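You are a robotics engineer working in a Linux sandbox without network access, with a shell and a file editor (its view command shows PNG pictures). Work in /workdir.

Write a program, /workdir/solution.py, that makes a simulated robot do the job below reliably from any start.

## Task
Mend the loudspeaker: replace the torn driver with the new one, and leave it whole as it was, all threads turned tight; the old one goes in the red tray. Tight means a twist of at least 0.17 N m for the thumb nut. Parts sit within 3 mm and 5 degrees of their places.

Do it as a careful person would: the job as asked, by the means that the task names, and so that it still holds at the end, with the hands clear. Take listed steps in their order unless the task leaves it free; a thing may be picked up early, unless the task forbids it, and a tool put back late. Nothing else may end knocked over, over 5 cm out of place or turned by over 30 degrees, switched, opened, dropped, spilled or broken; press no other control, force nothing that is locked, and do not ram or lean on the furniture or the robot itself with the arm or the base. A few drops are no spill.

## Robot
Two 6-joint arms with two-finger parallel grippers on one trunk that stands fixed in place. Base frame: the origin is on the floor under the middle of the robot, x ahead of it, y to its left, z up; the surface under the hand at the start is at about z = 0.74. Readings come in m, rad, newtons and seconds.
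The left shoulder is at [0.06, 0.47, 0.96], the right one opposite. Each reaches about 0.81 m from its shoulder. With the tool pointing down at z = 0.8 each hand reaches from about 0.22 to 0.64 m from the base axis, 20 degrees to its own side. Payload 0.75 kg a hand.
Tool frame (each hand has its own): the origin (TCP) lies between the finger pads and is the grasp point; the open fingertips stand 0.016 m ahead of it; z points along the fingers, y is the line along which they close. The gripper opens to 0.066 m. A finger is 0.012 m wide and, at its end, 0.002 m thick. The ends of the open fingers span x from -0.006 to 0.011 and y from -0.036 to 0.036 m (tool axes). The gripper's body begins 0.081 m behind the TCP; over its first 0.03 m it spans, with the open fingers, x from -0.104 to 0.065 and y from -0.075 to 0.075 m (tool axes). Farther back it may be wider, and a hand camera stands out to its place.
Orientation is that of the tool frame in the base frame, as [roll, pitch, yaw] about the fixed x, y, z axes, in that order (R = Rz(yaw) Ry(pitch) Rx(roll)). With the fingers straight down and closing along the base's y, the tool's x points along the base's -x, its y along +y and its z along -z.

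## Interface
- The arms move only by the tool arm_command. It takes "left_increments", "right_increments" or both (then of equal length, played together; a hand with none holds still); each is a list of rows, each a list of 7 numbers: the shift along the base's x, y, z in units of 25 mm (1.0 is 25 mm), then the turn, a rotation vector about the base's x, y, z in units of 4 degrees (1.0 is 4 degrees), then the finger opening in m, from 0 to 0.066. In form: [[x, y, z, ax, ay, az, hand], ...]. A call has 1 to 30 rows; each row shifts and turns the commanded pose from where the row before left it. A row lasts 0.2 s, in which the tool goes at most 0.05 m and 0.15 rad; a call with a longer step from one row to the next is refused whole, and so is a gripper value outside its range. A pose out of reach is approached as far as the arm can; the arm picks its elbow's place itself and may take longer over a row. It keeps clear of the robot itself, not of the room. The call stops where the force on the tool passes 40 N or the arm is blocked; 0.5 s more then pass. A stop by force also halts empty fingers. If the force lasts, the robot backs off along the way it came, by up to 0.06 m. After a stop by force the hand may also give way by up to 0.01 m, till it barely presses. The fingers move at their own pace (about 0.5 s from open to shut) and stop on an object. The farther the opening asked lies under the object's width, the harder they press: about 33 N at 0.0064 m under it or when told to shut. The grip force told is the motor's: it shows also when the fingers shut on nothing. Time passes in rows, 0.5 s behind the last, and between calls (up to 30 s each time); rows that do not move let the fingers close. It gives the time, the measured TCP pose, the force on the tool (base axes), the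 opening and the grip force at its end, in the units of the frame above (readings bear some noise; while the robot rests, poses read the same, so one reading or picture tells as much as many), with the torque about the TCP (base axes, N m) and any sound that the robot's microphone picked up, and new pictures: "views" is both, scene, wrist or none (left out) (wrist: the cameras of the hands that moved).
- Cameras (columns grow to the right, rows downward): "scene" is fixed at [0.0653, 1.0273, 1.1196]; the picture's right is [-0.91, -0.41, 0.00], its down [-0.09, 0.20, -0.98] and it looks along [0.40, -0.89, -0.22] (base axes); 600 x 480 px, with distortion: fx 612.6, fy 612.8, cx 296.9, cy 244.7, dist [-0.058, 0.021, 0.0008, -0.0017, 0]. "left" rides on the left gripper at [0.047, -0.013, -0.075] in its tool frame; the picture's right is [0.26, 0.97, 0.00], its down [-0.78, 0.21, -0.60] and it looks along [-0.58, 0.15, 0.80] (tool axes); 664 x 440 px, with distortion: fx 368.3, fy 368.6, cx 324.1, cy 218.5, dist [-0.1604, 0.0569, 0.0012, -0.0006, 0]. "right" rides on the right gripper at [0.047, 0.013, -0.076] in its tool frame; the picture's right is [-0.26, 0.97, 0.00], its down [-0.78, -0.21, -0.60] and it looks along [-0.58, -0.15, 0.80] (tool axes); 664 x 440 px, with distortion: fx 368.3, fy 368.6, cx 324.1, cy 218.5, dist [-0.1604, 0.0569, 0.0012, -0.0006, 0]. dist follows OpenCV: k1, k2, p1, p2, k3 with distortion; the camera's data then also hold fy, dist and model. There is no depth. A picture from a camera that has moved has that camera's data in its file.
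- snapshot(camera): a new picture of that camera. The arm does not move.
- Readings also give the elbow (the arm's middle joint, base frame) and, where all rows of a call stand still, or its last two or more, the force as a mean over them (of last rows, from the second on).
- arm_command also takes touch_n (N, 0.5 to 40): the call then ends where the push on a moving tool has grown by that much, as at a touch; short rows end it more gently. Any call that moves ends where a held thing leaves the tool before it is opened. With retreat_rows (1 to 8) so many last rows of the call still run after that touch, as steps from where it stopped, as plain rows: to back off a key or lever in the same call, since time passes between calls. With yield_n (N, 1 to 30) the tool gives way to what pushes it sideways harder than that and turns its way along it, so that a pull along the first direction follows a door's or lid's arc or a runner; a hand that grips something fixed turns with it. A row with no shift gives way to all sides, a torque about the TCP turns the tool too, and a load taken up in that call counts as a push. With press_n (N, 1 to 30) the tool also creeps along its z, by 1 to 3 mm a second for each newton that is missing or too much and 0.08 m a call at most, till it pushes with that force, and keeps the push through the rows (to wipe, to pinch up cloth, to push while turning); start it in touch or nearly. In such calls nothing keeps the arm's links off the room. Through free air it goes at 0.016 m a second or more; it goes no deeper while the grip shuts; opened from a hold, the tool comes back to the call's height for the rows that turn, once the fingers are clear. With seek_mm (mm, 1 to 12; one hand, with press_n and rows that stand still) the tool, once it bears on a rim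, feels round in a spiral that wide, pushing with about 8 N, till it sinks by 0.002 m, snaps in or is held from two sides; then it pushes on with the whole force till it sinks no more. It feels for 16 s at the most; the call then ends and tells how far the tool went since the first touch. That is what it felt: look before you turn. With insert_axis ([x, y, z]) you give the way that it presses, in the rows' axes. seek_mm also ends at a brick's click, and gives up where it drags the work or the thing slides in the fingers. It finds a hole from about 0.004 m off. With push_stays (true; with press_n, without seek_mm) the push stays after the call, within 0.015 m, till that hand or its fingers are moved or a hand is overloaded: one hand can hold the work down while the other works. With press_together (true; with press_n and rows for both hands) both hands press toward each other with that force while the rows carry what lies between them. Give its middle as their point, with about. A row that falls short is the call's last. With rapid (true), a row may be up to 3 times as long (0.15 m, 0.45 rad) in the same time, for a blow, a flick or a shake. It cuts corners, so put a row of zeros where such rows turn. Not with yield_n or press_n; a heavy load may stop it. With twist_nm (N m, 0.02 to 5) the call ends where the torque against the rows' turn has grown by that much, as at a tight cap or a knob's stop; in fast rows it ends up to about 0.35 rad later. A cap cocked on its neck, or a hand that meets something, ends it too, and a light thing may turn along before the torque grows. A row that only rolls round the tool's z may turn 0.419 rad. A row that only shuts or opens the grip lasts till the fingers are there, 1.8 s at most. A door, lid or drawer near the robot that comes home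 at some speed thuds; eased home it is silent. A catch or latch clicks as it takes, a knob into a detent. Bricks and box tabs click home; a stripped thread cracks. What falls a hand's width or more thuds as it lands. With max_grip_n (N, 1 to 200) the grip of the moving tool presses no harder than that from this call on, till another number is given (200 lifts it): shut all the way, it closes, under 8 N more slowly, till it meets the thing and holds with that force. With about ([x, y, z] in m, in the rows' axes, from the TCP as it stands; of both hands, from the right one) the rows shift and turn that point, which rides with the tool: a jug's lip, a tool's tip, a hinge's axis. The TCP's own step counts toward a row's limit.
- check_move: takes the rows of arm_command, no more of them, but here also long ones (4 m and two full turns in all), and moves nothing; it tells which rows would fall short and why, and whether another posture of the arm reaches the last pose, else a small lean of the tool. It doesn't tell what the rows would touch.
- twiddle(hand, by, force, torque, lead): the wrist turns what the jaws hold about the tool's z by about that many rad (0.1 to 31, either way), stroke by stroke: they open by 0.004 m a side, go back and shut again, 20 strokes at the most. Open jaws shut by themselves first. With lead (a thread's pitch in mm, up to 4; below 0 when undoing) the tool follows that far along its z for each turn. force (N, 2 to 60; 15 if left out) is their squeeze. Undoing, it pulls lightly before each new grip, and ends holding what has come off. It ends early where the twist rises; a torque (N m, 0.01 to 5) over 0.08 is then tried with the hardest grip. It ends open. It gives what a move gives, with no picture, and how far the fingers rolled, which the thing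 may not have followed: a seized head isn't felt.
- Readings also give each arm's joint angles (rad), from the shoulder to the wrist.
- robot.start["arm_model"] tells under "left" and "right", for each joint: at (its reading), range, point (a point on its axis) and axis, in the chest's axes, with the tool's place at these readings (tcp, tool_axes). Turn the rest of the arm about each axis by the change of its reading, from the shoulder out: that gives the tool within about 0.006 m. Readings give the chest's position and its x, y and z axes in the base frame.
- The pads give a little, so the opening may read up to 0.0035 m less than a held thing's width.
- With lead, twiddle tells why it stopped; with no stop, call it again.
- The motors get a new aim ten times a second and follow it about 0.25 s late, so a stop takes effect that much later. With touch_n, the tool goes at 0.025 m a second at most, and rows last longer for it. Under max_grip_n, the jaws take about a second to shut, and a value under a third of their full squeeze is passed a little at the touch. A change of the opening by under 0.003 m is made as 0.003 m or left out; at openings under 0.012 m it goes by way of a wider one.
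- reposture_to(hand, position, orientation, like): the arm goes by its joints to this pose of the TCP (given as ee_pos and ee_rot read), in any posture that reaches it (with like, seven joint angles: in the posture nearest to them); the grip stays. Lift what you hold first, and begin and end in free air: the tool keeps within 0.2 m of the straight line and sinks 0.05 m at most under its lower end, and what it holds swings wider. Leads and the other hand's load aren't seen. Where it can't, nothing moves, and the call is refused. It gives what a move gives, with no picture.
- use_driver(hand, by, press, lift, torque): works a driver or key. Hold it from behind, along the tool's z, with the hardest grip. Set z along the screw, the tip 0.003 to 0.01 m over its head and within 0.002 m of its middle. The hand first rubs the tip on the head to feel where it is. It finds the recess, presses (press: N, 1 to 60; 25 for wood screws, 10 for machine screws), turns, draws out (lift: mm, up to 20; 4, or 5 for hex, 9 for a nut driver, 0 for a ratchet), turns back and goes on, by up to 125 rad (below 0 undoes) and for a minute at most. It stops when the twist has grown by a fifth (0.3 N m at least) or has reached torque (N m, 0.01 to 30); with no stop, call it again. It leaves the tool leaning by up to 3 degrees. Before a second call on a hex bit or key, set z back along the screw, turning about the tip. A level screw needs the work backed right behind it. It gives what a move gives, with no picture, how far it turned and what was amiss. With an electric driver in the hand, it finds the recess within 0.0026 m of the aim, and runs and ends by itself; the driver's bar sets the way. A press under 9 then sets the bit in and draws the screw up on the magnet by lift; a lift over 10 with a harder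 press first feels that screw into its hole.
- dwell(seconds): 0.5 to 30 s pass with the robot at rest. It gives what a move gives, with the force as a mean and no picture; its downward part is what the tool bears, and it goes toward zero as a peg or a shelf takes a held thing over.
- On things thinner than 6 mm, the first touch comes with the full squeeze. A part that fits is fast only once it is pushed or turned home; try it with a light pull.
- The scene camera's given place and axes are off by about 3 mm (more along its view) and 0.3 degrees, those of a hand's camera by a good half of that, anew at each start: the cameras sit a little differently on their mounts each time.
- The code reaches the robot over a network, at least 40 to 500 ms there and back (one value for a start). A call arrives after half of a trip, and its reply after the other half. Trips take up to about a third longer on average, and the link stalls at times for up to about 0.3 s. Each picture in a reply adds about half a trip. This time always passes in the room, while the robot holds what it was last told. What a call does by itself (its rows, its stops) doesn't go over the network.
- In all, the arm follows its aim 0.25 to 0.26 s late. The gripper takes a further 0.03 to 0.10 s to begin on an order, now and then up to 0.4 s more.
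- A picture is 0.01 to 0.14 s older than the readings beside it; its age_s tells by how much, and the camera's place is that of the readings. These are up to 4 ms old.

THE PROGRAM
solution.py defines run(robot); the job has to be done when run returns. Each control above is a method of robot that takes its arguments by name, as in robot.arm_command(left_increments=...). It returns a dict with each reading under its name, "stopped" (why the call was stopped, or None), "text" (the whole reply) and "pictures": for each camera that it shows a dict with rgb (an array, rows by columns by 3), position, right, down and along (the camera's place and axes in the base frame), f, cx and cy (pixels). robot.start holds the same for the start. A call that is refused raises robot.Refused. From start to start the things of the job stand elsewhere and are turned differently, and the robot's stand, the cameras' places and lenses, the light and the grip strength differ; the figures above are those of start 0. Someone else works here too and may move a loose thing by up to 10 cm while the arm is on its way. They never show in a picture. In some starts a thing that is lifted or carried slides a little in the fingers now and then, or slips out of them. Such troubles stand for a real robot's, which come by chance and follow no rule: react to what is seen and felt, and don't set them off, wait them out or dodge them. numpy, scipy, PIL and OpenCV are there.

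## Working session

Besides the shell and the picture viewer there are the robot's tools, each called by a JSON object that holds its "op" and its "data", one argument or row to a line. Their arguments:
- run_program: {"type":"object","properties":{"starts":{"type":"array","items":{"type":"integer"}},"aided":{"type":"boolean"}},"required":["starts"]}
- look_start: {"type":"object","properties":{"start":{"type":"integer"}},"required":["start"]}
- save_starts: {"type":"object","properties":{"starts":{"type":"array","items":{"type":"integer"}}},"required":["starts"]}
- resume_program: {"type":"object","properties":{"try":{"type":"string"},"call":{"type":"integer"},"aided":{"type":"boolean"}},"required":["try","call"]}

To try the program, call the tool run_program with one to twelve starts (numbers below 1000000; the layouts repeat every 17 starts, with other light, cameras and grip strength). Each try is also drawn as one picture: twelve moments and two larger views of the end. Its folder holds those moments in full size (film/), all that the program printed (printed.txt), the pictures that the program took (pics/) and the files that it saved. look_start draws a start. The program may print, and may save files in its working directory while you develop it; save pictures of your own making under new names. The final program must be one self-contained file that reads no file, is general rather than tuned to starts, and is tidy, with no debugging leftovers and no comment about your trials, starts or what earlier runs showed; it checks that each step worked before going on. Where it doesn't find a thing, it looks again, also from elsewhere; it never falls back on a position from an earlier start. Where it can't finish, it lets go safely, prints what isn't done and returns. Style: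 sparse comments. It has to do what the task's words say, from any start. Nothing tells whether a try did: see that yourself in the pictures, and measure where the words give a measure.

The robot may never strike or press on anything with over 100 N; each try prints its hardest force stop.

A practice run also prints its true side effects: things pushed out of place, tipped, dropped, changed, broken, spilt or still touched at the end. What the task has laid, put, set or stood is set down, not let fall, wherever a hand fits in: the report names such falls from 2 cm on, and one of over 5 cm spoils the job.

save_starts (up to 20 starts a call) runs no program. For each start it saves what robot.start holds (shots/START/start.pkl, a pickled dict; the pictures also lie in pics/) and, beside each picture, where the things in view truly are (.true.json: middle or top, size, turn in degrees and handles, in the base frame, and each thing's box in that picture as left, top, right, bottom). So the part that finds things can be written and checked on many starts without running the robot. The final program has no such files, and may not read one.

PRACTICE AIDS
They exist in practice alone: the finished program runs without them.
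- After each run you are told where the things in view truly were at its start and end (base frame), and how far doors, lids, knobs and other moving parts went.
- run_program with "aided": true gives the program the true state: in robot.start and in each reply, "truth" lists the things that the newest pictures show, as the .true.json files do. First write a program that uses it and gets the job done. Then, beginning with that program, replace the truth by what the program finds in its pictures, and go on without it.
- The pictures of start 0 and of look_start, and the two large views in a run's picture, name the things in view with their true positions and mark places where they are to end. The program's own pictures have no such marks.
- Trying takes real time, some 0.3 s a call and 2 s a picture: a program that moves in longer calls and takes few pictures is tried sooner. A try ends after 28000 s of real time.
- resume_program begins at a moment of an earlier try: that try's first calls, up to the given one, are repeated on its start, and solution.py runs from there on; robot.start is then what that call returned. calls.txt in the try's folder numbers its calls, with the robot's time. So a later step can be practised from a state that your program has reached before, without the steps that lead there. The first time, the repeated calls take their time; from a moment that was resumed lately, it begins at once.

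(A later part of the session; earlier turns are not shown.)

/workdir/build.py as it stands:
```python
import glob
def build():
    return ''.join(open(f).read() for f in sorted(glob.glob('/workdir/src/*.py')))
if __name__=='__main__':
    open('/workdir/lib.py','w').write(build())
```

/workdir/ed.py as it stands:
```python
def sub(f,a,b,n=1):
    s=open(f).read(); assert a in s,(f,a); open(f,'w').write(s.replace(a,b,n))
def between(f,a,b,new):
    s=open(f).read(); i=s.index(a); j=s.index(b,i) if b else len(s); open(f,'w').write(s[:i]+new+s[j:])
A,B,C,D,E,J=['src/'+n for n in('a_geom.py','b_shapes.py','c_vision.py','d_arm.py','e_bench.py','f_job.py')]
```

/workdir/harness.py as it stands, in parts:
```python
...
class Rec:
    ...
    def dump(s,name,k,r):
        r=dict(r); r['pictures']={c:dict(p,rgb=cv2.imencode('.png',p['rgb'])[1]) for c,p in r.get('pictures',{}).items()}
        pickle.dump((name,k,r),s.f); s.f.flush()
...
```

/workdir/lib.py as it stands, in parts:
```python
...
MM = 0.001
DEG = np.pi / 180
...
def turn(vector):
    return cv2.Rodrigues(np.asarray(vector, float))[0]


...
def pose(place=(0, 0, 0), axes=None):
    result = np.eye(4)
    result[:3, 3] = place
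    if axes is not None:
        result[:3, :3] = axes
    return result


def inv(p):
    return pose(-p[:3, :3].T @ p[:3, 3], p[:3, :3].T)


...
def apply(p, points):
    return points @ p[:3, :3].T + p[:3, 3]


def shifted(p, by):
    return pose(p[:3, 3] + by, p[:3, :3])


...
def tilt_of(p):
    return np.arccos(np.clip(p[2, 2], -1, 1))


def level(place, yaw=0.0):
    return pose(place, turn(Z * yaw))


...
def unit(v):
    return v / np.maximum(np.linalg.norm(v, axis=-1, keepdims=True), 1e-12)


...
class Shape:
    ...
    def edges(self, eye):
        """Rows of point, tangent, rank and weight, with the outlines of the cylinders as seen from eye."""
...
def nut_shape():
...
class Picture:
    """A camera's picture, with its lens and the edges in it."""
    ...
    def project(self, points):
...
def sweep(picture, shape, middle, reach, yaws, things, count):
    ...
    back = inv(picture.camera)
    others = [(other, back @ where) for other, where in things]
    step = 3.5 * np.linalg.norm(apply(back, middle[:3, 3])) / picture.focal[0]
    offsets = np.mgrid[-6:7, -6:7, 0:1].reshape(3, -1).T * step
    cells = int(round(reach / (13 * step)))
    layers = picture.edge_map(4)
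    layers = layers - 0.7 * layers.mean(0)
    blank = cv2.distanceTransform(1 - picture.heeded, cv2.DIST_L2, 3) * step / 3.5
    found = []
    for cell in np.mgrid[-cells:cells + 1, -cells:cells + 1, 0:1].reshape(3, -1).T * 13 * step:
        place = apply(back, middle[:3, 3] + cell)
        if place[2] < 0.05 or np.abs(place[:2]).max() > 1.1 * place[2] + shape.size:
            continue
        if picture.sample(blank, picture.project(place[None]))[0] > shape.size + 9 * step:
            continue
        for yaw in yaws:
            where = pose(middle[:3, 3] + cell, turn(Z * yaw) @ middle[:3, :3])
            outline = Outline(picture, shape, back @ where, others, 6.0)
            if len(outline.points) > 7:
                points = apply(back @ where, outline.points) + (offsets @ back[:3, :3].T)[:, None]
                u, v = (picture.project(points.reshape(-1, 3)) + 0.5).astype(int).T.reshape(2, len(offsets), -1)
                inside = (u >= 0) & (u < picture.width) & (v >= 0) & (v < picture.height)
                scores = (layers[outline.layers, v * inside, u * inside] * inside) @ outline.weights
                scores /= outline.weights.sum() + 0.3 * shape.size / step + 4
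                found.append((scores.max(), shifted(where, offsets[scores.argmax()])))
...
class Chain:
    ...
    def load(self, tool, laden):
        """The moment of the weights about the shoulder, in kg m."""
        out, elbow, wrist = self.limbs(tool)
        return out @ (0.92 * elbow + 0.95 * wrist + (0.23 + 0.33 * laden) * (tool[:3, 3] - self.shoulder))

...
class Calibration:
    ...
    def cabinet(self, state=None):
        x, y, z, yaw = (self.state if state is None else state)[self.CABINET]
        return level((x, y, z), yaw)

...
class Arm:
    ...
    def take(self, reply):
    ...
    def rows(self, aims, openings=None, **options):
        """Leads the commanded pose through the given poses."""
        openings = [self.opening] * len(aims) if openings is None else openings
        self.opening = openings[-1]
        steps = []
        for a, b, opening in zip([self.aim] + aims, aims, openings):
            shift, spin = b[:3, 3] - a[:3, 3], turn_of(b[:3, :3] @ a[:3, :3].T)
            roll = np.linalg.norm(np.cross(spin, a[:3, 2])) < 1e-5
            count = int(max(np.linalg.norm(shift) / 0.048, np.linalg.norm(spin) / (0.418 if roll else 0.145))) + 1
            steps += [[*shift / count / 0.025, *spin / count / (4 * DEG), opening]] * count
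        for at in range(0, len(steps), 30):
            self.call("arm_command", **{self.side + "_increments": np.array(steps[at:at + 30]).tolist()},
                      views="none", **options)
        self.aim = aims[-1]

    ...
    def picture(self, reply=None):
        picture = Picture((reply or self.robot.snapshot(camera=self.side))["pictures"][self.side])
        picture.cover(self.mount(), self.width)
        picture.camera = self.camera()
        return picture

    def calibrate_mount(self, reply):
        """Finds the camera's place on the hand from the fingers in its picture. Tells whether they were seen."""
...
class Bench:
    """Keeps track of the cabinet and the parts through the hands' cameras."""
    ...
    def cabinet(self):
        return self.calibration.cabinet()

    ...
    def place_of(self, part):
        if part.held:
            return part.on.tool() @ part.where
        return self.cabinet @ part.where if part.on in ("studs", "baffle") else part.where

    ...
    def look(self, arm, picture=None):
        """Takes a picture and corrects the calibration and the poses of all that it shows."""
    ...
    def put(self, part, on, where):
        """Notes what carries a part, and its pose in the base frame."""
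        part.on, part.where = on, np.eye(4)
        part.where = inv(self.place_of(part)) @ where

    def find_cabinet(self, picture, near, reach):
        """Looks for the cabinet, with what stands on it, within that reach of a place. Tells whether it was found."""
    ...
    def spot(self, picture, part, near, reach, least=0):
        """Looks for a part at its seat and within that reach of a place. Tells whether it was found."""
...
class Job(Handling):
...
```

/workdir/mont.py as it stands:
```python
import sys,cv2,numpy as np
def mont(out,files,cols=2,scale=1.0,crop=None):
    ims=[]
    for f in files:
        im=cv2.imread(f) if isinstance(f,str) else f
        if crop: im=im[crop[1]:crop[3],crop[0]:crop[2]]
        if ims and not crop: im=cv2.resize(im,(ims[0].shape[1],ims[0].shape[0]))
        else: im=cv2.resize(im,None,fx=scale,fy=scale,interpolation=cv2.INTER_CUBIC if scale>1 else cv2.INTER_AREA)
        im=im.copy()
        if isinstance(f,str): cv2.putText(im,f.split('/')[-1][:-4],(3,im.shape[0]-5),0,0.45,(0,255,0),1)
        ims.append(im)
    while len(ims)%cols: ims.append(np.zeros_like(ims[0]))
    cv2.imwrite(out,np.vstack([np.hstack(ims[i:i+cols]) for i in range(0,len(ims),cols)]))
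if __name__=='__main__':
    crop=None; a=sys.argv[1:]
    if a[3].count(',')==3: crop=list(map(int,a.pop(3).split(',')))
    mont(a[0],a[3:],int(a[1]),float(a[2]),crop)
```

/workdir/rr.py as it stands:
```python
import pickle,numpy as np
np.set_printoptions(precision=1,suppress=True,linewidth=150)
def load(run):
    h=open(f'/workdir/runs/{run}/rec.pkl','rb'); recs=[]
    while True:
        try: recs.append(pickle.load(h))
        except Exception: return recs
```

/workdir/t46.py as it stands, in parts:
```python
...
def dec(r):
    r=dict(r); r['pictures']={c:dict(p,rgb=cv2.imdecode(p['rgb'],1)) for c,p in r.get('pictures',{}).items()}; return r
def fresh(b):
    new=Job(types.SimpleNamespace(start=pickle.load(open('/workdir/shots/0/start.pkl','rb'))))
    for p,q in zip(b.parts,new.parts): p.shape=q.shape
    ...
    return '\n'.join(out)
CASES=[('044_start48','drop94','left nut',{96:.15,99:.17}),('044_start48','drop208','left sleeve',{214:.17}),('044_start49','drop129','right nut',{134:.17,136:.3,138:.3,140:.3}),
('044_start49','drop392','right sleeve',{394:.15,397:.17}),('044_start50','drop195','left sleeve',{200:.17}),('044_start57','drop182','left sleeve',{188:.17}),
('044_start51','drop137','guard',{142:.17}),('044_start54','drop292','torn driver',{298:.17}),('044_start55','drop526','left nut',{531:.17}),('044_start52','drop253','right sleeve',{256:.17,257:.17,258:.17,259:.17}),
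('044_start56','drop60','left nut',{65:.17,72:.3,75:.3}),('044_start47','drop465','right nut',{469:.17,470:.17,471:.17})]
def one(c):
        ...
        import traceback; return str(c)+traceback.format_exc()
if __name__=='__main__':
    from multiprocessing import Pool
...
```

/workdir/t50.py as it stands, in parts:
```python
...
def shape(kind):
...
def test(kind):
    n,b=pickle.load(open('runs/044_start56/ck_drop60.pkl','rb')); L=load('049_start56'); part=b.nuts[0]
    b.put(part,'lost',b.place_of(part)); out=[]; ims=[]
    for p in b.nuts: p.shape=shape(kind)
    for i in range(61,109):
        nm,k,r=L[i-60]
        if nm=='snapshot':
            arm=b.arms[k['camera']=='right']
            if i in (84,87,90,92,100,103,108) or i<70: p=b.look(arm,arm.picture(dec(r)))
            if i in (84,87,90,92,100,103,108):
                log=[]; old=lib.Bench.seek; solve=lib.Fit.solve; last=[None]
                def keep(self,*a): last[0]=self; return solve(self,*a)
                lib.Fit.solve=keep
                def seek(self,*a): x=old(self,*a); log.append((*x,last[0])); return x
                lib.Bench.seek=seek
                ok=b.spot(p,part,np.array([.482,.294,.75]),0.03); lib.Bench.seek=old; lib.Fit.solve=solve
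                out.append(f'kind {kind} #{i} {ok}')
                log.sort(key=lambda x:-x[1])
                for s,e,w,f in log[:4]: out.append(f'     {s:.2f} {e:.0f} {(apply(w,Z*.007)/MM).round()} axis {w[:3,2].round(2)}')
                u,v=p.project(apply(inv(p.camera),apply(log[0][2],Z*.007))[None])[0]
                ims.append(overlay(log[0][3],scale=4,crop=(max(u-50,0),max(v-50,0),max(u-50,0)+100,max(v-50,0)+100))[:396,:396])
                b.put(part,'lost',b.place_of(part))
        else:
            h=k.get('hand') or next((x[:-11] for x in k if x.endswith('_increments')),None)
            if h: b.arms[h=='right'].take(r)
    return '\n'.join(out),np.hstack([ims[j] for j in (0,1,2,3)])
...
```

View /workdir/v/m.png

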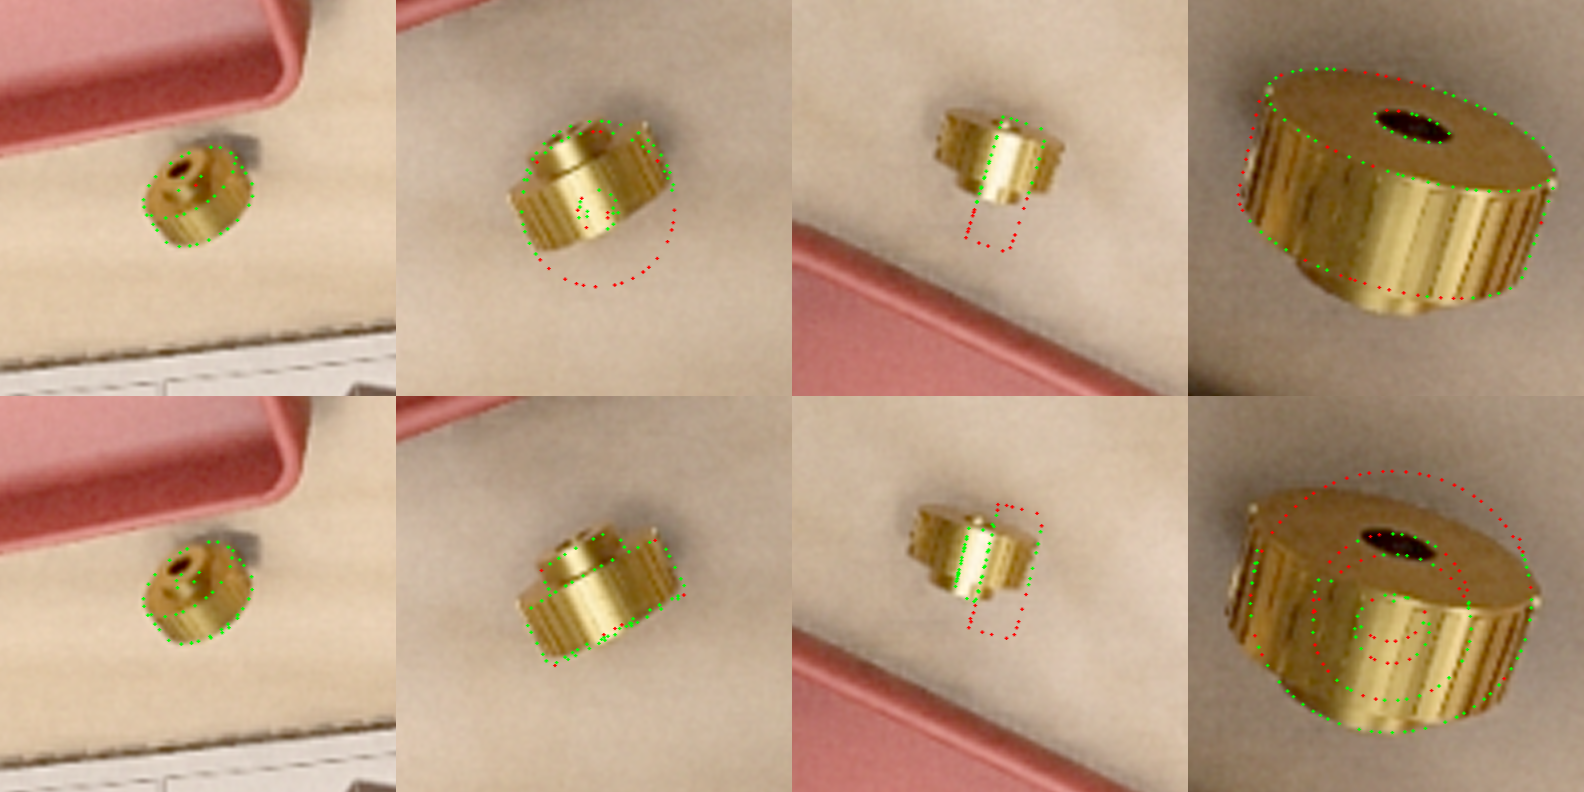

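```bash
cd /workdir && cat > t51.py <<'E'
# collects (bench, picture, truth) of fallen nuts for offline work
import sys,pickle,time,types,copy as cp; sys.path.insert(0,'/workdir')
from viz import *
import lib
from rr import load
from t46 import dec,fresh
def collect(c):
    run,ckrun,ck,name,calls,base=c
    n,b=pickle.load(open(f'runs/{ckrun}/ck_{ck}.pkl','rb')); fresh(b); L=load(run); part=next(p for p in b.parts if p.name==name)
    b.put(part,'lost',b.place_of(part)); out=[]; T=[]
    for i in range(n+1,max(calls)+1):
        nm,k,r=L[i-base]
        if nm=='snapshot':
            if k['camera']=='scene': continue
            arm=b.arms[k['camera']=='right']; p=b.look(arm,arm.picture(dec(r)))
            if i in calls:
                T=[(t_['centre'],t_['tilt'],t_['yaw']) for t_ in r['truth'] if 'thumb nut' in t_['name'] and 'centre' in t_]
                p.maps={}
                out.append(pickle.dumps((f'{run}#{i}',b,p,name,T)))
        else:
            h=k.get('hand') or next((x[:-11] for x in k if x.endswith('_increments')),None)
            if h: b.arms[h=='right'].take(r)
    return out
CASES=[('044_start48','044_start48','drop94','left nut',[96,99],0),('044_start49','044_start49','drop129','right nut',[134,136,138,140],0),
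('044_start55','044_start55','drop526','left nut',[531],0),('044_start47','044_start47','drop465','right nut',[469,470,471],0),
('049_start56','044_start56','drop60','left nut',[65,67,75,78,84,87,90,92,98,100,103,108],60)]
if __name__=='__main__':
    from multiprocessing import Pool
    with Pool(2) as P: R=sum(P.map(collect,CASES),[])
    pickle.dump(R,open('v/nuts.pkl','wb')); print(len(R))
E
time python3 t51.py; grep -n "look #\|seek\|RECOVER\|grasp" runs/046_start48/log.txt runs/047_start49/log.txt | cut -c1-150 | grep -v seek | head -50; grep -n "look #\|Trying" runs/043_start30/log.txt | cut -c1-150 | sed -n 12,50p; ls runs/043_start30
```

```text
19
runs/046_start48/log.txt:4:  look #96 l 2.2s cab 0.66/364 jump [-0.05  0.01 -0.05 |   0.54   0.17   0.44] ls:0.65/22 gg:0.77/625 td:0.79/367 rt:0.55/3
runs/046_start48/log.txt:8:  look #99 l 2.0s cab 0.63/352 jump [ 0.06 -0.04 -0.02 |   0.18  -0.12   0.33] rn:0.77/69 ls:0.49/22 rs:0.78/8 gg:0.77/993 
runs/046_start48/log.txt:22:  look #101 l 2.3s cab 0.67/426 jump [-0.03 -0.02 -0.02 |   0.01  -0.20   0.25] ls:0.53/25 gg:0.76/702 td:0.76/301 rt:0.60
runs/046_start48/log.txt:35:--- grasp left nut left cost 98 lean 134 rel -0 heading 165 gap 2.1 slack 149 load 0.76 3.0s
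runs/046_start48/log.txt:36:--- grasp left nut right cost 119 lean 130 rel -0 heading 180 gap -0.1 slack 44 load 0.93 0.8s
runs/046_start48/log.txt:37:--- grasp left nut left cost 98 lean 134 rel -0 heading 165 gap 2.1 slack 149 load 0.76 3.0s
runs/046_start48/log.txt:38:--- grasp left nut right cost 119 lean 130 rel -0 heading 180 gap -0.1 slack 44 load 0.93 0.8s
runs/046_start48/log.txt:42:  look #104 l 2.3s cab 0.70/340 jump [-0.12 -0.03  0.05 |   0.16  -0.92   0.41] ln:0.60/199 rn:0.69/74 ls:0.40/10 gg:0.73/
runs/046_start48/log.txt:45:  look #106 l 2.3s cab 0.68/299 jump [-0.24 -0.02 -0.16 |  -0.47  -1.20   1.07] ln:0.59/319 rn:0.80/32 ls:0.52/21 rs:0.60/
runs/046_start48/log.txt:56:  look #112 l 2.3s cab 0.71/237 jump [ 0.06  0.01  0.10 |   0.08   0.12  -0.15] ln:0.55/414 rn:0.71/74 gg:0.75/489 td:0.74
runs/046_start48/log.txt:61:  look #115 l 2.6s cab 0.00/0 jump [ 0.00 -0.00 -0.00 |   0.00  -0.00   0.00] ln:0.59/400 
runs/046_start48/log.txt:84:  look #128 l 2.8s cab 0.61/367 jump [ 0.03  0.00 -0.11 |  -0.20  -0.18   0.21] rn:0.74/74 ls:0.53/23 rs:0.75/7 gg:0.76/10
runs/046_start48/log.txt:102:  look #131 l 2.1s cab 0.61/349 jump [ 0.08  0.03  0.06 |   0.13   0.29   0.07] rn:0.76/72 ls:0.53/22 rs:0.75/7 gg:0.76/9
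runs/046_start48/log.txt:114:--- grasp left nut left cost 64 lean 136 rel -0 heading -33 gap 6.1 slack 55 load 0.87 2.3s
runs/046_start48/log.txt:115:--- grasp left nut right cost 94 lean 116 rel -0 heading -53 gap 0.7 slack 51 load 0.90 1.6s
runs/046_start48/log.txt:116:--- grasp left nut left cost 64 lean 136 rel -0 heading -33 gap 6.1 slack 55 load 0.87 2.1s
runs/046_start48/log.txt:117:--- grasp left nut right cost 94 lean 116 rel -0 heading -53 gap 0.7 slack 51 load 0.90 1.6s
runs/046_start48/log.txt:120:  look #133 l 3.0s cab 0.73/325 jump [ 0.08  0.13  0.06 |  -0.02   1.01  -0.20] ln:0.55/222 ls:0.57/13 gg:0.74/709 td:0.7
runs/046_start48/log.txt:122:RECOVER left nut astray [38.35 139.75 -11.41 | 424.69  44.23 873.77] tilt 144
runs/046_start48/log.txt:128:  look #136 l 1.8s cab 0.71/327 jump [ 0.05  0.10  0.10 |   0.08   0.80  -0.22] ls:0.49/11 gg:0.74/654 td:0.74/326
runs/046_start48/log.txt:132:  look #139 l 2.2s cab 0.64/337 jump [ 0.10 -0.01 -0.13 |  -0.57  -0.35  -0.08] rn:0.76/68 ls:0.50/21 rs:0.75/8 gg:0.77/9
runs/046_start48/log.txt:146:  look #141 l 2.9s cab 0.61/350 jump [ 0.02  0.03 -0.01 |   0.09  -0.03  -0.05] rn:0.76/61 ls:0.52/21 rs:0.76/8 gg:0.76/9
runs/046_start48/log.txt:149:RECOVER left nut astray [-1.22 -1.72  0.01 | 429.37  42.16 850.57] tilt 2
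runs/046_start48/log.txt:153:--- grasp left nut left cost 61 lean 2 rel -0 heading -45 gap 3.0 slack 35 load 0.91 2.6s
runs/046_start48/log.txt:154:--- grasp left nut right cost 108 lean 24 rel -0 heading 30 gap 1.2 slack 42 load 0.92 1.2s
runs/046_start48/log.txt:157:  look #143 l 2.2s cab 0.69/431 jump [-0.04  0.06 -0.06 |  -0.31   0.01   0.21] ln:0.67/135 ls:0.56/18 gg:0.78/663 td:0.7
runs/046_start48/log.txt:169:  look #150 l 2.2s cab 0.69/388 jump [ 0.03  0.01 -0.00 |   0.09   0.45  -0.21] ln:0.69/182 gg:0.79/318 td:0.84/117 rt:0.
runs/046_start48/log.txt:173:  look #152 l 2.0s cab 0.66/353 jump [-0.08  0.02 -0.05 |  -0.15   0.31   0.49] ln:0.68/181 gg:0.80/385 td:0.78/108 rt:0.
runs/046_start48/log.txt:182:  look #156 l 2.1s cab 0.66/335 jump [ 0.01  0.03 -0.08 |  -0.11   0.36   0.11] ln:0.65/132 ls:0.59/13 gg:0.78/700 td:0.7
runs/047_start49/log.txt:4:  look #131 r 1.8s cab 0.68/298 jump [ 0.01  0.08  0.09 |   0.18   1.03  -0.28] ls:0.55/7 rs:0.74/24 gg:0.76/759 td:0.77/40
runs/047_start49/log.txt:8:  look #134 r 1.8s cab 0.64/317 jump [ 0.01 -0.07  0.06 |   0.27   0.09  -0.02] ln:0.78/49 ls:0.56/17 rs:0.60/26 gg:0.78/96
runs/047_start49/log.txt:11:  look #136 r 2.2s cab 0.71/419 jump [ 0.00 -0.17  0.09 |   0.43   0.31  -0.04] ln:0.76/59 ls:0.64/8 rs:0.46/21 gg:0.79/81
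runs/047_start49/log.txt:14:  look #138 r 2.6s cab 0.70/235 jump [-0.02 -0.14 -0.10 |   0.74  -1.10  -0.03] ln:0.79/51 ls:0.71/10 gg:0.77/507 td:0.70/
runs/047_start49/log.txt:30:  look #140 r 2.2s cab 0.68/233 jump [ 0.22 -0.11 -0.10 |   1.07   0.49   1.54] ls:0.59/12 rs:0.71/23 gg:0.79/512 td:0.72/
runs/047_start49/log.txt:37:--- grasp right nut left cost 138 lean 136 rel -0 heading 135 gap -0.6 slack 43 load 0.96 0.5s
runs/047_start49/log.txt:38:--- grasp right nut right cost 106 lean 136 rel -0 heading 120 gap -0.2 slack 116 load 0.80 7.7s
runs/047_start49/log.txt:39:--- grasp right nut left cost 138 lean 136 rel -0 heading 135 gap -0.6 slack 43 load 0.96 0.5s
runs/047_start49/log.txt:40:--- grasp right nut right cost 106 lean 136 rel -0 heading 120 gap -0.2 slack 116 load 0.80 7.3s
runs/047_start49/log.txt:43:  look #142 r 2.6s cab 0.71/63 jump [ 0.07  0.31 -0.10 |  -1.44  -0.32  -1.23] nd:0.78/522
runs/047_start49/log.txt:46:  look #144 r 2.1s cab 0.00/0 jump [ 0.00  0.00 -0.00 |  -0.00   0.00  -0.00] rn:0.72/180 nd:0.61/536
runs/047_start49/log.txt:72:  look #158 r 2.1s cab 0.66/17 jump [-0.00  0.00  0.00 |  -0.00   0.00  -0.00] rn:0.68/223 nd:0.79/245 
runs/047_start49/log.txt:77:  look #161 r 2.9s cab 0.00/0 jump [-0.00 -0.00 -0.00 |  -0.00   0.00   0.00] rn:0.60/224 
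runs/047_start49/log.txt:101:  look #174 r 2.1s cab 0.61/337 jump [-0.00 -0.05  0.12 |  -0.33   0.31   0.11] ln:0.77/50 ls:0.54/15 rs:0.67/27 gg:0.78/
runs/047_start49/log.txt:117:  look #177 r 2.3s cab 0.60/301 jump [-0.05  0.00 -0.08 |   0.13  -0.12  -0.02] ln:0.76/39 ls:0.64/19 rs:0.62/26 gg:0.77/
runs/047_start49/log.txt:129:RECOVER right nut astray [ 1.18 -1.50 -0.01 | 409.58 -18.37 849.73] tilt 2
runs/047_start49/log.txt:133:--- grasp right nut left cost 93 lean 12 rel -0 heading -30 gap 1.6 slack 33 load 0.92 1.9s
runs/047_start49/log.txt:134:--- grasp right nut right cost 70 lean 4 rel -0 heading 45 gap 2.3 slack 36 load 0.90 2.7s
runs/047_start49/log.txt:137:  look #179 r 2.0s cab 0.65/281 jump [-0.03  0.04  0.19 |  -0.12  -0.86   0.05] rn:0.70/135 rs:0.55/17 gg:0.78/772 td:0.7
runs/047_start49/log.txt:147:  look #184 r 2.0s cab 0.69/311 jump [-0.04  0.10  0.09 |  -0.25  -0.41  -0.74] rn:0.69/189 gg:0.81/398 td:0.77/111 nd:0.
runs/047_start49/log.txt:151:  look #186 r 2.0s cab 0.61/302 jump [ 0.16 -0.22  0.01 |   0.54  -0.48   0.42] rn:0.71/190 rs:0.70/13 gg:0.79/388 td:0.7
55:  look #29 l 3.7s cab 0.66/419 jump [ 0.01  0.01 -0.75 |   0.98   0.96  -0.22] ln:0.72/168 rn:0.73/78 ls:0.50/19 rs:0.57/9 gg:0.72/621 td:0.68/332 
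58:  look #31 l 3.4s cab 0.66/414 jump [-0.02 -0.03 -0.52 |   0.93   0.49   0.14] ln:0.70/172 rn:0.76/78 ls:0.52/19 rs:0.54/6 gg:0.72/607 td:0.67/339 
61:  look #33 l 3.1s cab 0.64/410 jump [ 0.07  0.00 -0.44 |   0.46   0.48  -0.25] ln:0.70/171 rn:0.77/78 ls:0.64/19 rs:0.68/6 gg:0.72/616 td:0.67/339 
64:  look #35 l 3.0s cab 0.64/412 jump [ 0.01  0.01 -0.30 |   0.78   0.48  -0.01] ln:0.71/171 rn:0.73/77 ls:0.57/19 rs:0.64/6 gg:0.71/624 td:0.68/332 
67:  look #37 l 2.3s cab 0.64/404 jump [-0.01  0.01 -0.44 |   0.11   0.35   0.01] ln:0.68/171 rn:0.74/77 ls:0.62/19 rs:0.54/6 gg:0.71/627 td:0.66/333 
70:  look #39 l 3.6s cab 0.64/397 jump [-0.02  0.00 -0.33 |   0.53   0.45   0.12] ln:0.71/170 rn:0.72/77 ls:0.62/19 rs:0.46/7 gg:0.71/646 td:0.67/342 
75:  look #42 l 3.8s cab 0.64/400 jump [ 0.05  0.02 -0.86 |   1.31   1.18  -0.14] ln:0.66/180 rn:0.69/77 ls:0.55/17 rs:0.44/10 gg:0.71/640 td:0.67/338
82:  look #46 l 3.0s cab 0.64/405 jump [ 0.03  0.01 -1.06 |   0.99   0.91   0.16] ln:0.69/184 rn:0.72/77 ls:0.50/19 rs:0.40/6 gg:0.71/647 td:0.66/321 
85:  look #48 l 3.0s cab 0.64/393 jump [ 0.07  0.03 -0.49 |   0.42   0.96  -0.13] ln:0.68/181 rn:0.68/77 ls:0.54/17 rs:0.34/11 gg:0.71/645 td:0.66/319
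95:  look #53 l 2.1s cab 0.76/258 jump [ 0.03  0.00 -0.04 |   0.95   1.75   0.32] ln:0.65/156 ls:0.38/8 gg:0.69/731 td:0.70/418 turns 6.37
106:PRINT Trying again, as the left arm fell short: stopped in row 5 (left hand): the held thing left the tool; the commanded pose is now the measured
108:  look #61 l 2.9s cab 0.74/252 jump [-0.03  0.02 -0.01 |   0.20   0.60  -0.08] ls:0.56/11 gg:0.69/833 td:0.69/450
112:  look #64 l 2.0s cab 0.74/395 jump [-0.01  0.00 -0.07 |   0.23   0.39  -0.06] ls:0.48/20 gg:0.74/857 td:0.70/389 rt:0.55/30
118:  look #66 l 2.1s cab 0.68/329 jump [ 0.03 -0.04 -0.03 |   0.14  -0.22   0.01] rn:0.77/38 ls:0.53/21 rs:0.60/11 gg:0.76/820 td:0.77/367 rt:0.53/19
124:  look #68 l 1.8s cab 0.72/356 jump [ 0.05 -0.13 -0.09 |   0.24  -0.31  -0.24] rn:0.76/53 ls:0.44/17 rs:0.75/9 gg:0.76/717 td:0.70/369
131:  look #72 r 2.4s cab 0.66/285 jump [ 0.19 -0.19  0.01 |   1.49   2.83   0.06] rn:0.73/93 ls:0.24/7 rs:0.59/9 gg:0.67/510 td:0.64/267 nd:0.76/271
137:  look #75 l 2.4s cab 0.70/84 jump [-0.22  0.08 -0.02 |  -0.93  -0.95   0.62] rt:0.55/334
144:  look #78 l 1.9s cab 0.71/169 jump [-0.02 -0.24 -0.07 |   0.12   0.01  -0.65] ls:0.75/9 gg:0.69/240 td:0.65/129
150:  look #81 r 2.1s cab 0.82/12 jump [ 0.00 -0.00  0.00 |   0.00   0.00   0.00] nd:0.73/715
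155:  look #84 l 1.8s cab 0.00/0 jump [-0.00 -0.00  0.00 |   0.00   0.00   0.00] rt:0.63/182
163:PRINT Trying again, as the left nut is not to be found
165:  look #86 l 1.8s cab 0.00/0 jump [-0.00 -0.00  0.00 |   0.00   0.00   0.00] rt:0.64/144
169:  look #89 l 1.7s cab 0.75/330 jump [ 0.11 -0.04 -0.04 |   0.28  -0.23   0.25] rn:0.79/83 ls:0.61/14 rs:0.52/7 gg:0.77/1050 td:0.73/476
170:  look #90 l 7.3s cab 0.75/328 jump [ 0.03  0.02 -0.03 |  -0.53   0.17  -0.19] rn:0.78/83 ls:0.61/14 rs:0.54/7 gg:0.77/1052 td:0.73/479
173:  look #92 l 2.0s cab 0.73/400 jump [-0.03 -0.03  0.03 |   0.69   0.72   0.30] ls:0.44/17 gg:0.73/823 td:0.69/381 rt:0.56/32
178:  look #94 l 2.1s cab 0.69/326 jump [ 0.10 -0.03 -0.02 |   0.44  -0.19   0.00] rn:0.76/36 ls:0.66/8 rs:0.69/5 gg:0.77/812 td:0.77/360 rt:0.54/195
185:  look #96 l 1.7s cab 0.71/354 jump [ 0.03 -0.16 -0.01 |   0.87  -0.28   0.25] rn:0.76/54 ls:0.63/9 rs:0.73/10 gg:0.76/722 td:0.69/374
191:  look #100 r 3.1s cab 0.68/290 jump [ 0.05 -0.20 -0.02 |   1.04   0.69  -0.10] rn:0.74/93 rs:0.59/9 gg:0.68/502 td:0.64/263 nd:0.77/265
197:  look #103 l 1.9s cab 0.70/88 jump [-0.27  0.00 -0.00 |  -0.22  -0.97   1.21] rt:0.54/332
204:  look #106 l 2.3s cab 0.72/177 jump [-0.01 -0.21 -0.01 |   0.57  -0.42  -0.62] ls:0.80/3 gg:0.68/250 td:0.63/113
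210:  look #109 r 1.8s cab 0.83/11 jump [ 0.00  0.00  0.00 |   0.00   0.00  -0.00] nd:0.73/709
217:  look #112 l 1.7s cab 0.00/0 jump [-0.00  0.00  0.00 |  -0.00   0.00  -0.00] rt:0.62/186
226:PRINT Trying again, as the left nut is not to be found
228:  look #114 l 1.6s cab 0.00/0 jump [ 0.00  0.00 -0.00 |   0.00  -0.00  -0.00] rt:0.63/152
232:  look #117 l 2.6s cab 0.76/321 jump [ 0.09 -0.07  0.01 |   0.65  -0.10   0.45] rn:0.78/83 rs:0.57/7 gg:0.77/1062 td:0.74/495
233:  look #118 l 7.5s cab 0.76/320 jump [ 0.04  0.02 -0.03 |  -0.55   0.06  -0.08] rn:0.79/83 rs:0.60/7 gg:0.77/1064 td:0.73/499
236:  look #120 l 1.8s cab 0.75/381 jump [-0.06 -0.02  0.03 |   0.59   0.40   0.41] ls:0.39/17 gg:0.73/865 td:0.70/401 rt:0.46/30
241:  look #122 l 1.9s cab 0.69/328 jump [ 0.03  0.02 -0.01 |   0.31  -0.46  -0.12] rn:0.75/44 ls:0.51/21 rs:0.72/4 gg:0.77/826 td:0.77/378 rt:0.59/19
248:  look #124 l 2.7s cab 0.72/353 jump [ 0.00 -0.16 -0.02 |   0.87  -0.21   0.49] rn:0.74/52 ls:0.47/17 rs:0.72/9 gg:0.76/715 td:0.69/367
calls.txt
film
film.png
log.txt
ov
pics
printed.txt
rec.pkl
solution.py
real	0m9.055s
user	0m10.995s
sys	0m0.948s
```

```bash
cd /workdir && python3 - <<'E'
from ed import *
sub('t51.py',"""    n,b=pickle.load(open(f'runs/{ckrun}/ck_{ck}.pkl','rb')); fresh(b); L=load(run); part=next(p for p in b.parts if p.name==name)
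""","""    L=load(run)
    if ck: n,b=pickle.load(open(f'runs/{ckrun}/ck_{ck}.pkl','rb')); fresh(b)
    else:
        st=dec(L[0][2]); b=Job(types.SimpleNamespace(start=st)); n=0
        for a in b.arms: a.calibrate_mount(st)
        b.find_cabinet(Picture(st['pictures']['scene']),b.cabinet[:3,3],.25)
        for a in b.arms: b.look(a,a.picture(st))
        for o in [b]+b.arms: o.robot=None
    part=next(p for p in b.parts if p.name==name)
""")
sub('t51.py',"108],60)]","""108],60),
('046_start48','044_start48','drop94','left nut',[101,128,131,139,141],94),('047_start49','044_start49','drop129','right nut',[140,174,177],129),
('043_start30',None,None,'left nut',[61,64,66,68,72,78,90],0)]""")
E
time python3 t51.py; cat > t52.py <<'E'
import sys,pickle; sys.path.insert(0,'/workdir')
from viz import *
R=[pickle.loads(x) for x in pickle.load(open('v/nuts.pkl','rb'))]
ims=[]
for tag,b,p,name,T in R:
    other=next(n for n in b.nuts if n.name!=name); o=b.place_of(other)[:3,3]
    T=[t for t in T if np.linalg.norm(np.array(t[0])-o)>.015]
    if not T: print(tag,'none'); continue
    u,v=p.project(apply(inv(p.camera),np.array(T[0][0]))[None])[0].astype(int)
    hues = np.log(cv2.GaussianBlur(p.soft, (0, 0), 1.0)) @ np.array([[0, -1], [1, 2], [-1, -1]])
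    brass = (hues - np.median(hues, axis=(0, 1)) > 0.2).all(2).astype(np.uint8)
    im=np.pad(p.rgb[:,:,::-1],((60,60),(60,60),(0,0)))[v:v+120,u:u+120]; m=np.pad(brass,60)[v:v+120,u:u+120]
    if im.shape[:2]!=(120,120): continue
    im=cv2.resize(im,None,fx=2,fy=2); m=cv2.resize(m,None,fx=2,fy=2,interpolation=0)
    cv2.drawContours(im,cv2.findContours(m,cv2.RETR_LIST,cv2.CHAIN_APPROX_NONE)[0],-1,(255,0,0),1)
    cv2.putText(im,f'{tag} t{T[0][1]}',(2,12),0,.42,(0,255,0)); ims.append(im)
ims+=[ims[0]*0]*(-len(ims)%7)
cv2.imwrite('v/m.png',np.vstack([np.hstack(ims[i:i+7]) for i in range(0,len(ims),7)]))
E
python3 t52.py
```

```text
34
049_start56#65 none
049_start56#67 none
real	0m16.280s
user	0m27.819s
sys	0m1.091s
```

View /workdir/v/m.png

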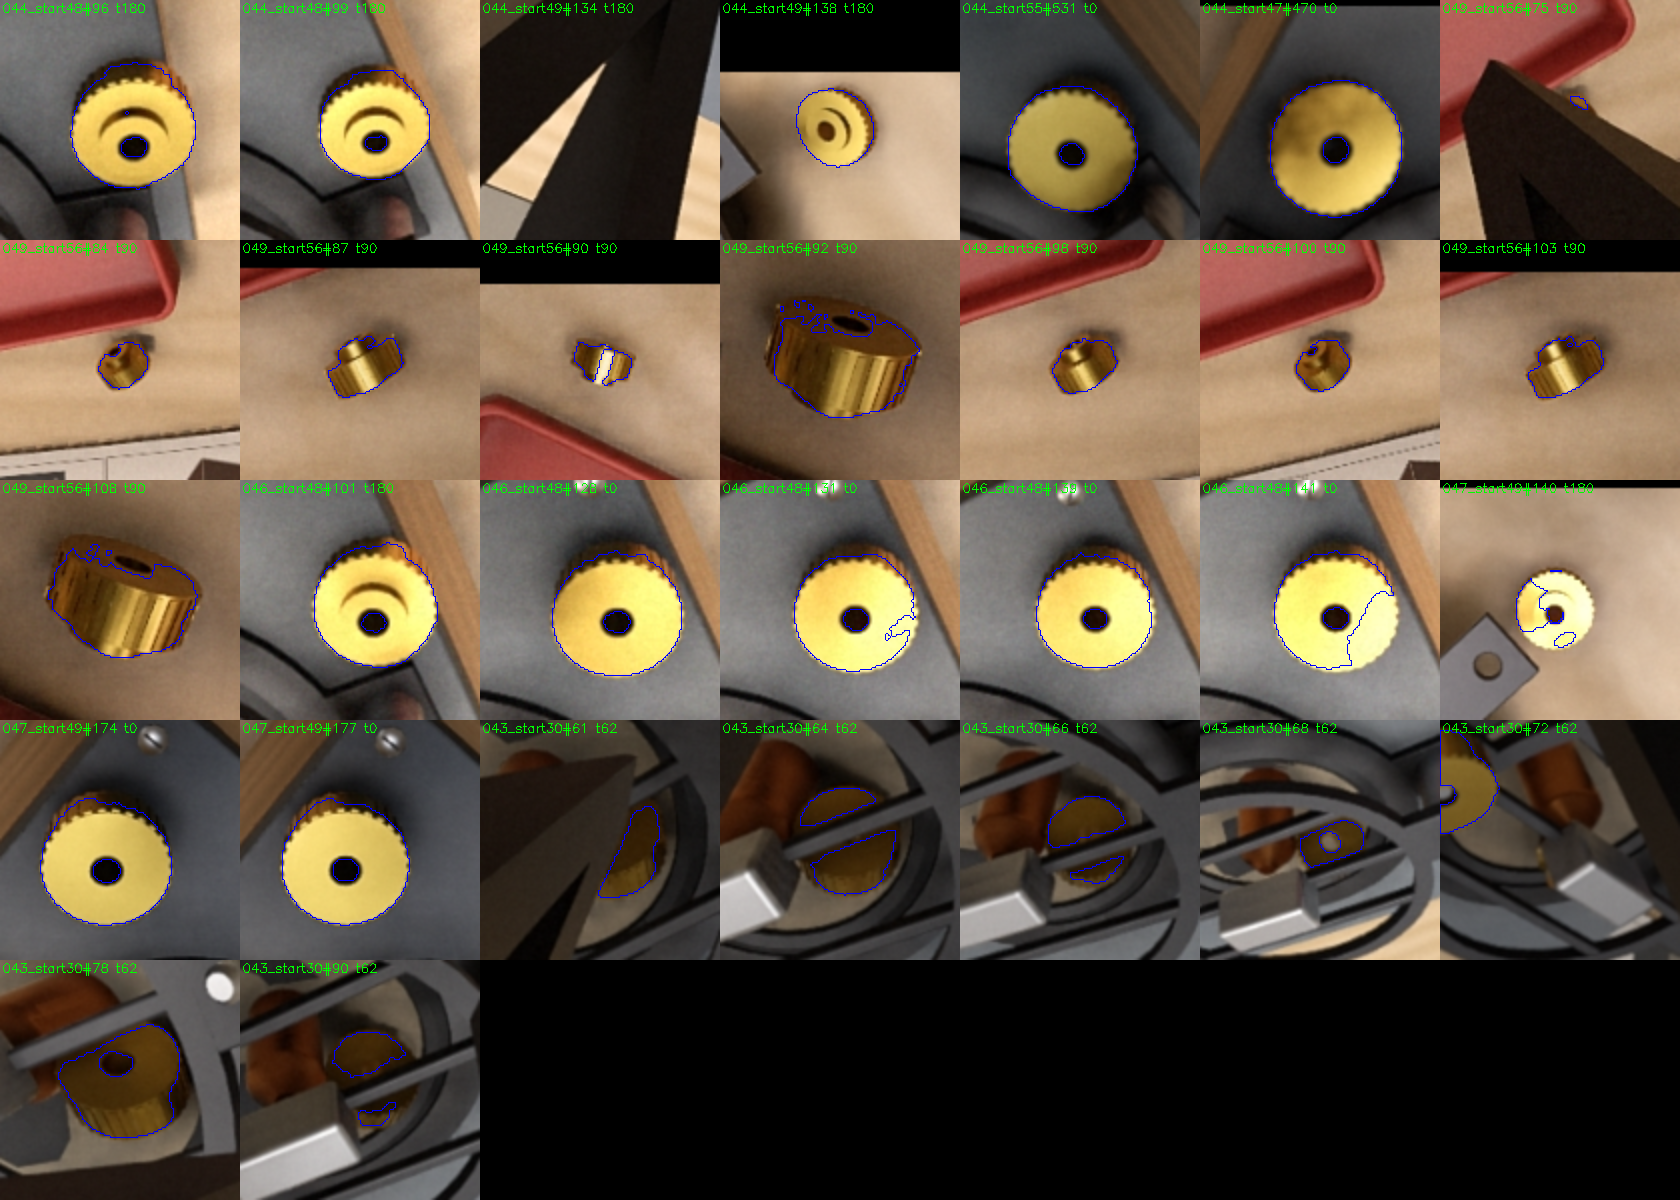

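```bash
cd /workdir && python3 - <<'E'
from ed import *
sub(C,'''    found = []
    for cell in np.mgrid[-cells''','''    pivot = apply(middle, Z * shape.edges(Z)[:, 2].mean())
    found = []
    for cell in np.mgrid[-cells''')
sub(C,"place = apply(back, middle[:3, 3] + cell)","place = apply(back, pivot + cell)")
sub(C,"where = pose(middle[:3, 3] + cell, turn(Z * yaw) @ middle[:3, :3])","where = level(pivot + cell, yaw) @ shifted(middle, -pivot)")
E
python3 build.py; cat > t53.py <<'E'
import sys,pickle,time; sys.path.insert(0,'/workdir')
from viz import *
import lib
from t50 import shape
R=pickle.load(open('v/nuts.pkl','rb'))
def one(a):
    x,kind=a
    tag,b,p,name,T=pickle.loads(x); part=next(n for n in b.nuts if n.name==name)
    for n in b.nuts: n.shape=shape(kind) if kind>=0 else lib.nut_shape()
    other=next(n for n in b.nuts if n.name!=name); o=b.place_of(other)[:3,3]
    T=[t for t in T if np.linalg.norm(np.array(t[0])-o)>.015]
    near=np.array(T[0][0]) if T else apply(p.camera,unit(np.array([0,-.25,1]))*.25)
    log=[]; old=lib.Bench.seek
    def seek(self,*a): x=old(self,*a); log.append(x); return x
    lib.Bench.seek=seek; t=time.time()
    ok=b.spot(p,part,near+[.004,-.003,0],0.05 if T else .2); lib.Bench.seek=old
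    w=part.where if part.on=='astray' else b.place_of(part); log.sort(key=lambda x:-x[1])
    def d(s,e,w): return f'{s:.2f} {e:3.0f} d{np.linalg.norm(apply(w,Z*.007)-near)/MM:3.0f} t{tilt_of(w)/DEG:3.0f} y{np.arctan2(w[1,2],w[0,2])/DEG:4.0f}'
    rival=[l for l in log if l[2][:3,2]@log[0][2][:3,2]<.7]
    return f'{tag:16} t{T[0][1] if T else -1:3} {str(ok)[0]} {time.time()-t:2.0f}s | '+d(*log[0])+' | '+(d(*rival[0]) if rival else '')
if __name__=='__main__':
    from multiprocessing import Pool
    K=[float(k) for k in sys.argv[1:]]
    with Pool(2) as P: O=P.map(one,[(x,k) for x in R for k in K])
    for i in range(len(R)): print('   ||  '.join(o if j==0 else o[22:] for j,o in enumerate(O[i*len(K):(i+1)*len(K)])))
E
time python3 t53.py 0 1.5
```

```text
044_start48#96   t180 T  7s | 0.73  60 d  6 t179 y -16 | 0.58  29 d  5 t  3 y 167   ||  T  8s | 0.64  63 d  6 t178 y -19 | 0.58  29 d  5 t  3 y 167
044_start48#99   t180 T  6s | 0.75  52 d  5 t179 y -15 | 0.59  28 d  5 t  2 y 160   ||  T  7s | 0.64  52 d  6 t179 y -17 | 0.59  28 d  5 t  2 y 160
044_start49#134  t180 F  0s | 0.20 -15 d232 t  0 y-155 |    ||  F  0s | 0.20 -15 d232 t  0 y-155 | 
044_start49#136  t180 F  0s | 0.22  -9 d231 t  0 y 177 |    ||  F  0s | 0.22  -9 d231 t  0 y 177 | 
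044_start49#138  t180 T  2s | 0.65  31 d  6 t179 y 159 | 0.57  21 d  4 t  1 y 178   ||  T  3s | 0.61  37 d  6 t179 y 178 | 0.57  21 d  4 t  1 y 178
044_start55#531  t  0 T  8s | 0.56  31 d  4 t  1 y 140 | 0.48  19 d  9 t 48 y 123   ||  T  8s | 0.56  31 d  4 t  1 y 140 | 0.48  20 d  9 t 49 y 128
044_start47#470  t  0 T  8s | 0.60  24 d  6 t 10 y-118 | 0.47  22 d  6 t175 y  71   ||  T  9s | 0.60  24 d  6 t 10 y-118 | 0.38   3 d  9 t 77 y-104
049_start56#65   t -1 F  4s | 0.38  -0 d313 t 51 y -19 | 0.11  -3 d319 t 89 y-149   ||  F  5s | 0.46  -2 d318 t 57 y -35 | 0.10  -5 d314 t 87 y 143
049_start56#67   t -1 F  4s | 0.25  -6 d121 t  0 y-115 |    ||  F  4s | 0.25  -6 d121 t  0 y-115 | 
049_start56#75   t 90 F  3s | 0.38   4 d311 t  0 y  27 | 0.00  -0 d  5 t 55 y-150   ||  F  3s | 0.38   4 d311 t  0 y  27 | 0.00  -0 d  9 t 90 y -90
049_start56#78   t 90 F  0s | 0.26  -6 d310 t  0 y  -3 |    ||  F  0s | 0.26  -6 d310 t  0 y  -3 | 
049_start56#84   t 90 T  3s | 0.58  15 d  6 t 91 y-158 | 0.48  11 d  5 t 52 y 174   ||  T  4s | 0.60  17 d  7 t 90 y-159 | 0.42  10 d  2 t123 y -47
049_start56#87   t 90 F  8s | 0.37   5 d  8 t  1 y 175 | 0.34   3 d  6 t 56 y-162   ||  T  9s | 0.43  11 d  6 t 86 y -73 | 0.51   9 d  4 t 77 y  22
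049_start56#90   t 90 F  4s | 0.43   7 d  5 t 89 y -73 | 0.35   3 d  9 t  1 y  72   ||  T  4s | 0.49  15 d  7 t 87 y -72 | 0.35   3 d  9 t  1 y  72
049_start56#92   t 90 T  4s | 0.47  19 d  0 t 91 y  20 | 0.36   4 d  8 t177 y  17   ||  T  4s | 0.51  27 d  0 t 91 y  20 | 0.37   7 d  4 t121 y 111
049_start56#98   t 90 F  6s | 0.38   5 d  5 t 86 y -70 | 0.36   4 d  8 t178 y 148   ||  F  6s | 0.39   7 d  4 t125 y  94 | 0.41   5 d  9 t 77 y -77
049_start56#100  t 90 T  5s | 0.56  14 d  6 t 92 y-162 | 0.49  12 d  5 t 49 y 180   ||  T  6s | 0.59  17 d  5 t 91 y-156 | 0.52  13 d  3 t 42 y 170
049_start56#103  t 90 F  8s | 0.35   3 d  7 t179 y 123 | 0.33   2 d  6 t 55 y-161   ||  F  8s | 0.34   2 d  6 t179 y  20 | 0.34   2 d  9 t  1 y -78
049_start56#108  t 90 F  4s | 0.35   3 d  7 t 86 y -73 | 0.34   1 d  6 t129 y 117   ||  F  4s | 0.41  15 d  6 t130 y 106 | 0.35   0 d  9 t 78 y -68
046_start48#101  t180 T  7s | 0.73  61 d  4 t179 y -11 | 0.54  25 d  5 t  2 y 153   ||  T  8s | 0.63  60 d  4 t178 y -24 | 0.54  25 d  5 t  2 y 153
046_start48#128  t  0 T  9s | 0.58  33 d  3 t  1 y 122 | 0.45  15 d  7 t 57 y 148   ||  T 10s | 0.58  33 d  3 t  1 y 122 | 0.45  15 d  7 t 57 y 148
046_start48#131  t  0 T  9s | 0.60  35 d  3 t  2 y 145 | 0.46  17 d  7 t 54 y 145   ||  T  9s | 0.60  35 d  3 t  2 y 145 | 0.47  18 d  7 t 53 y 147
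046_start48#139  t  0 T  8s | 0.64  37 d  3 t  3 y 142 | 0.46  17 d  7 t 54 y 145   ||  T  9s | 0.64  37 d  3 t  3 y 142 | 0.47  18 d  7 t 56 y 145
046_start48#141  t  0 T  9s | 0.54  28 d  3 t  2 y 144 | 0.38   7 d  8 t 53 y 143   ||  T 10s | 0.54  28 d  3 t  2 y 144 | 0.38   5 d  8 t 52 y 141
047_start49#140  t180 T  4s | 0.50  18 d  5 t179 y 109 | 0.42   9 d  3 t  4 y-105   ||  F  4s | 0.43  14 d  5 t179 y 114 | 0.40   9 d  9 t 92 y 113
047_start49#174  t  0 T  8s | 0.63  40 d  5 t  2 y-143 | 0.46  18 d  9 t 57 y-142   ||  T  9s | 0.63  40 d  5 t  2 y-143 | 0.46  17 d  9 t 56 y-144
047_start49#177  t  0 T  8s | 0.64  40 d  5 t  2 y-135 | 0.45  16 d  9 t 53 y-140   ||  T  9s | 0.64  40 d  5 t  2 y-135 | 0.46  18 d  9 t 54 y-142
043_start30#61   t 62 F  4s | 0.40   4 d  9 t118 y 165 | 0.34   3 d  7 t 54 y 148   ||  T  5s | 0.46   8 d 10 t117 y 163 | 0.35   3 d  7 t 55 y 129
043_start30#64   t 62 T  6s | 0.51  12 d 14 t 64 y  -8 | 0.43   8 d 17 t117 y 172   ||  T  7s | 0.54  16 d 16 t115 y 172 | 0.40   5 d  5 t 64 y 144
043_start30#66   t 62 T  6s | 0.65  18 d 13 t126 y 172 | 0.55  16 d 13 t 55 y  -7   ||  T  6s | 0.66  31 d 15 t129 y 172 | 0.59  23 d 14 t 55 y  -7
043_start30#68   t 62 F  4s | 0.43   5 d 66 t140 y 171 | 0.34   3 d  8 t  2 y  -8   ||  F  5s | 0.36   4 d 76 t 89 y  41 | 0.34   3 d  8 t  2 y  -8
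043_start30#72   t 62 F  4s | 0.38   5 d 85 t178 y -92 | 0.37   5 d 88 t  1 y-160   ||  F  4s | 0.37   5 d 88 t  1 y-160 | 0.35   3 d 83 t 92 y-129
043_start30#78   t 62 F  6s | 0.42   8 d  4 t 58 y 141 | 0.36   3 d  8 t121 y -34   ||  F  6s | 0.41   7 d  4 t 61 y 143 | 0.37   5 d 10 t119 y 148
043_start30#90   t 62 F  6s | 0.34   2 d 12 t127 y 173 | 0.28  -6 d 60 t  1 y 108   ||  F  5s | 0.36   4 d 11 t 54 y  -7 | 0.33   2 d 12 t127 y 173
real	3m20.956s
user	6m16.988s
sys	0m1.165s
```

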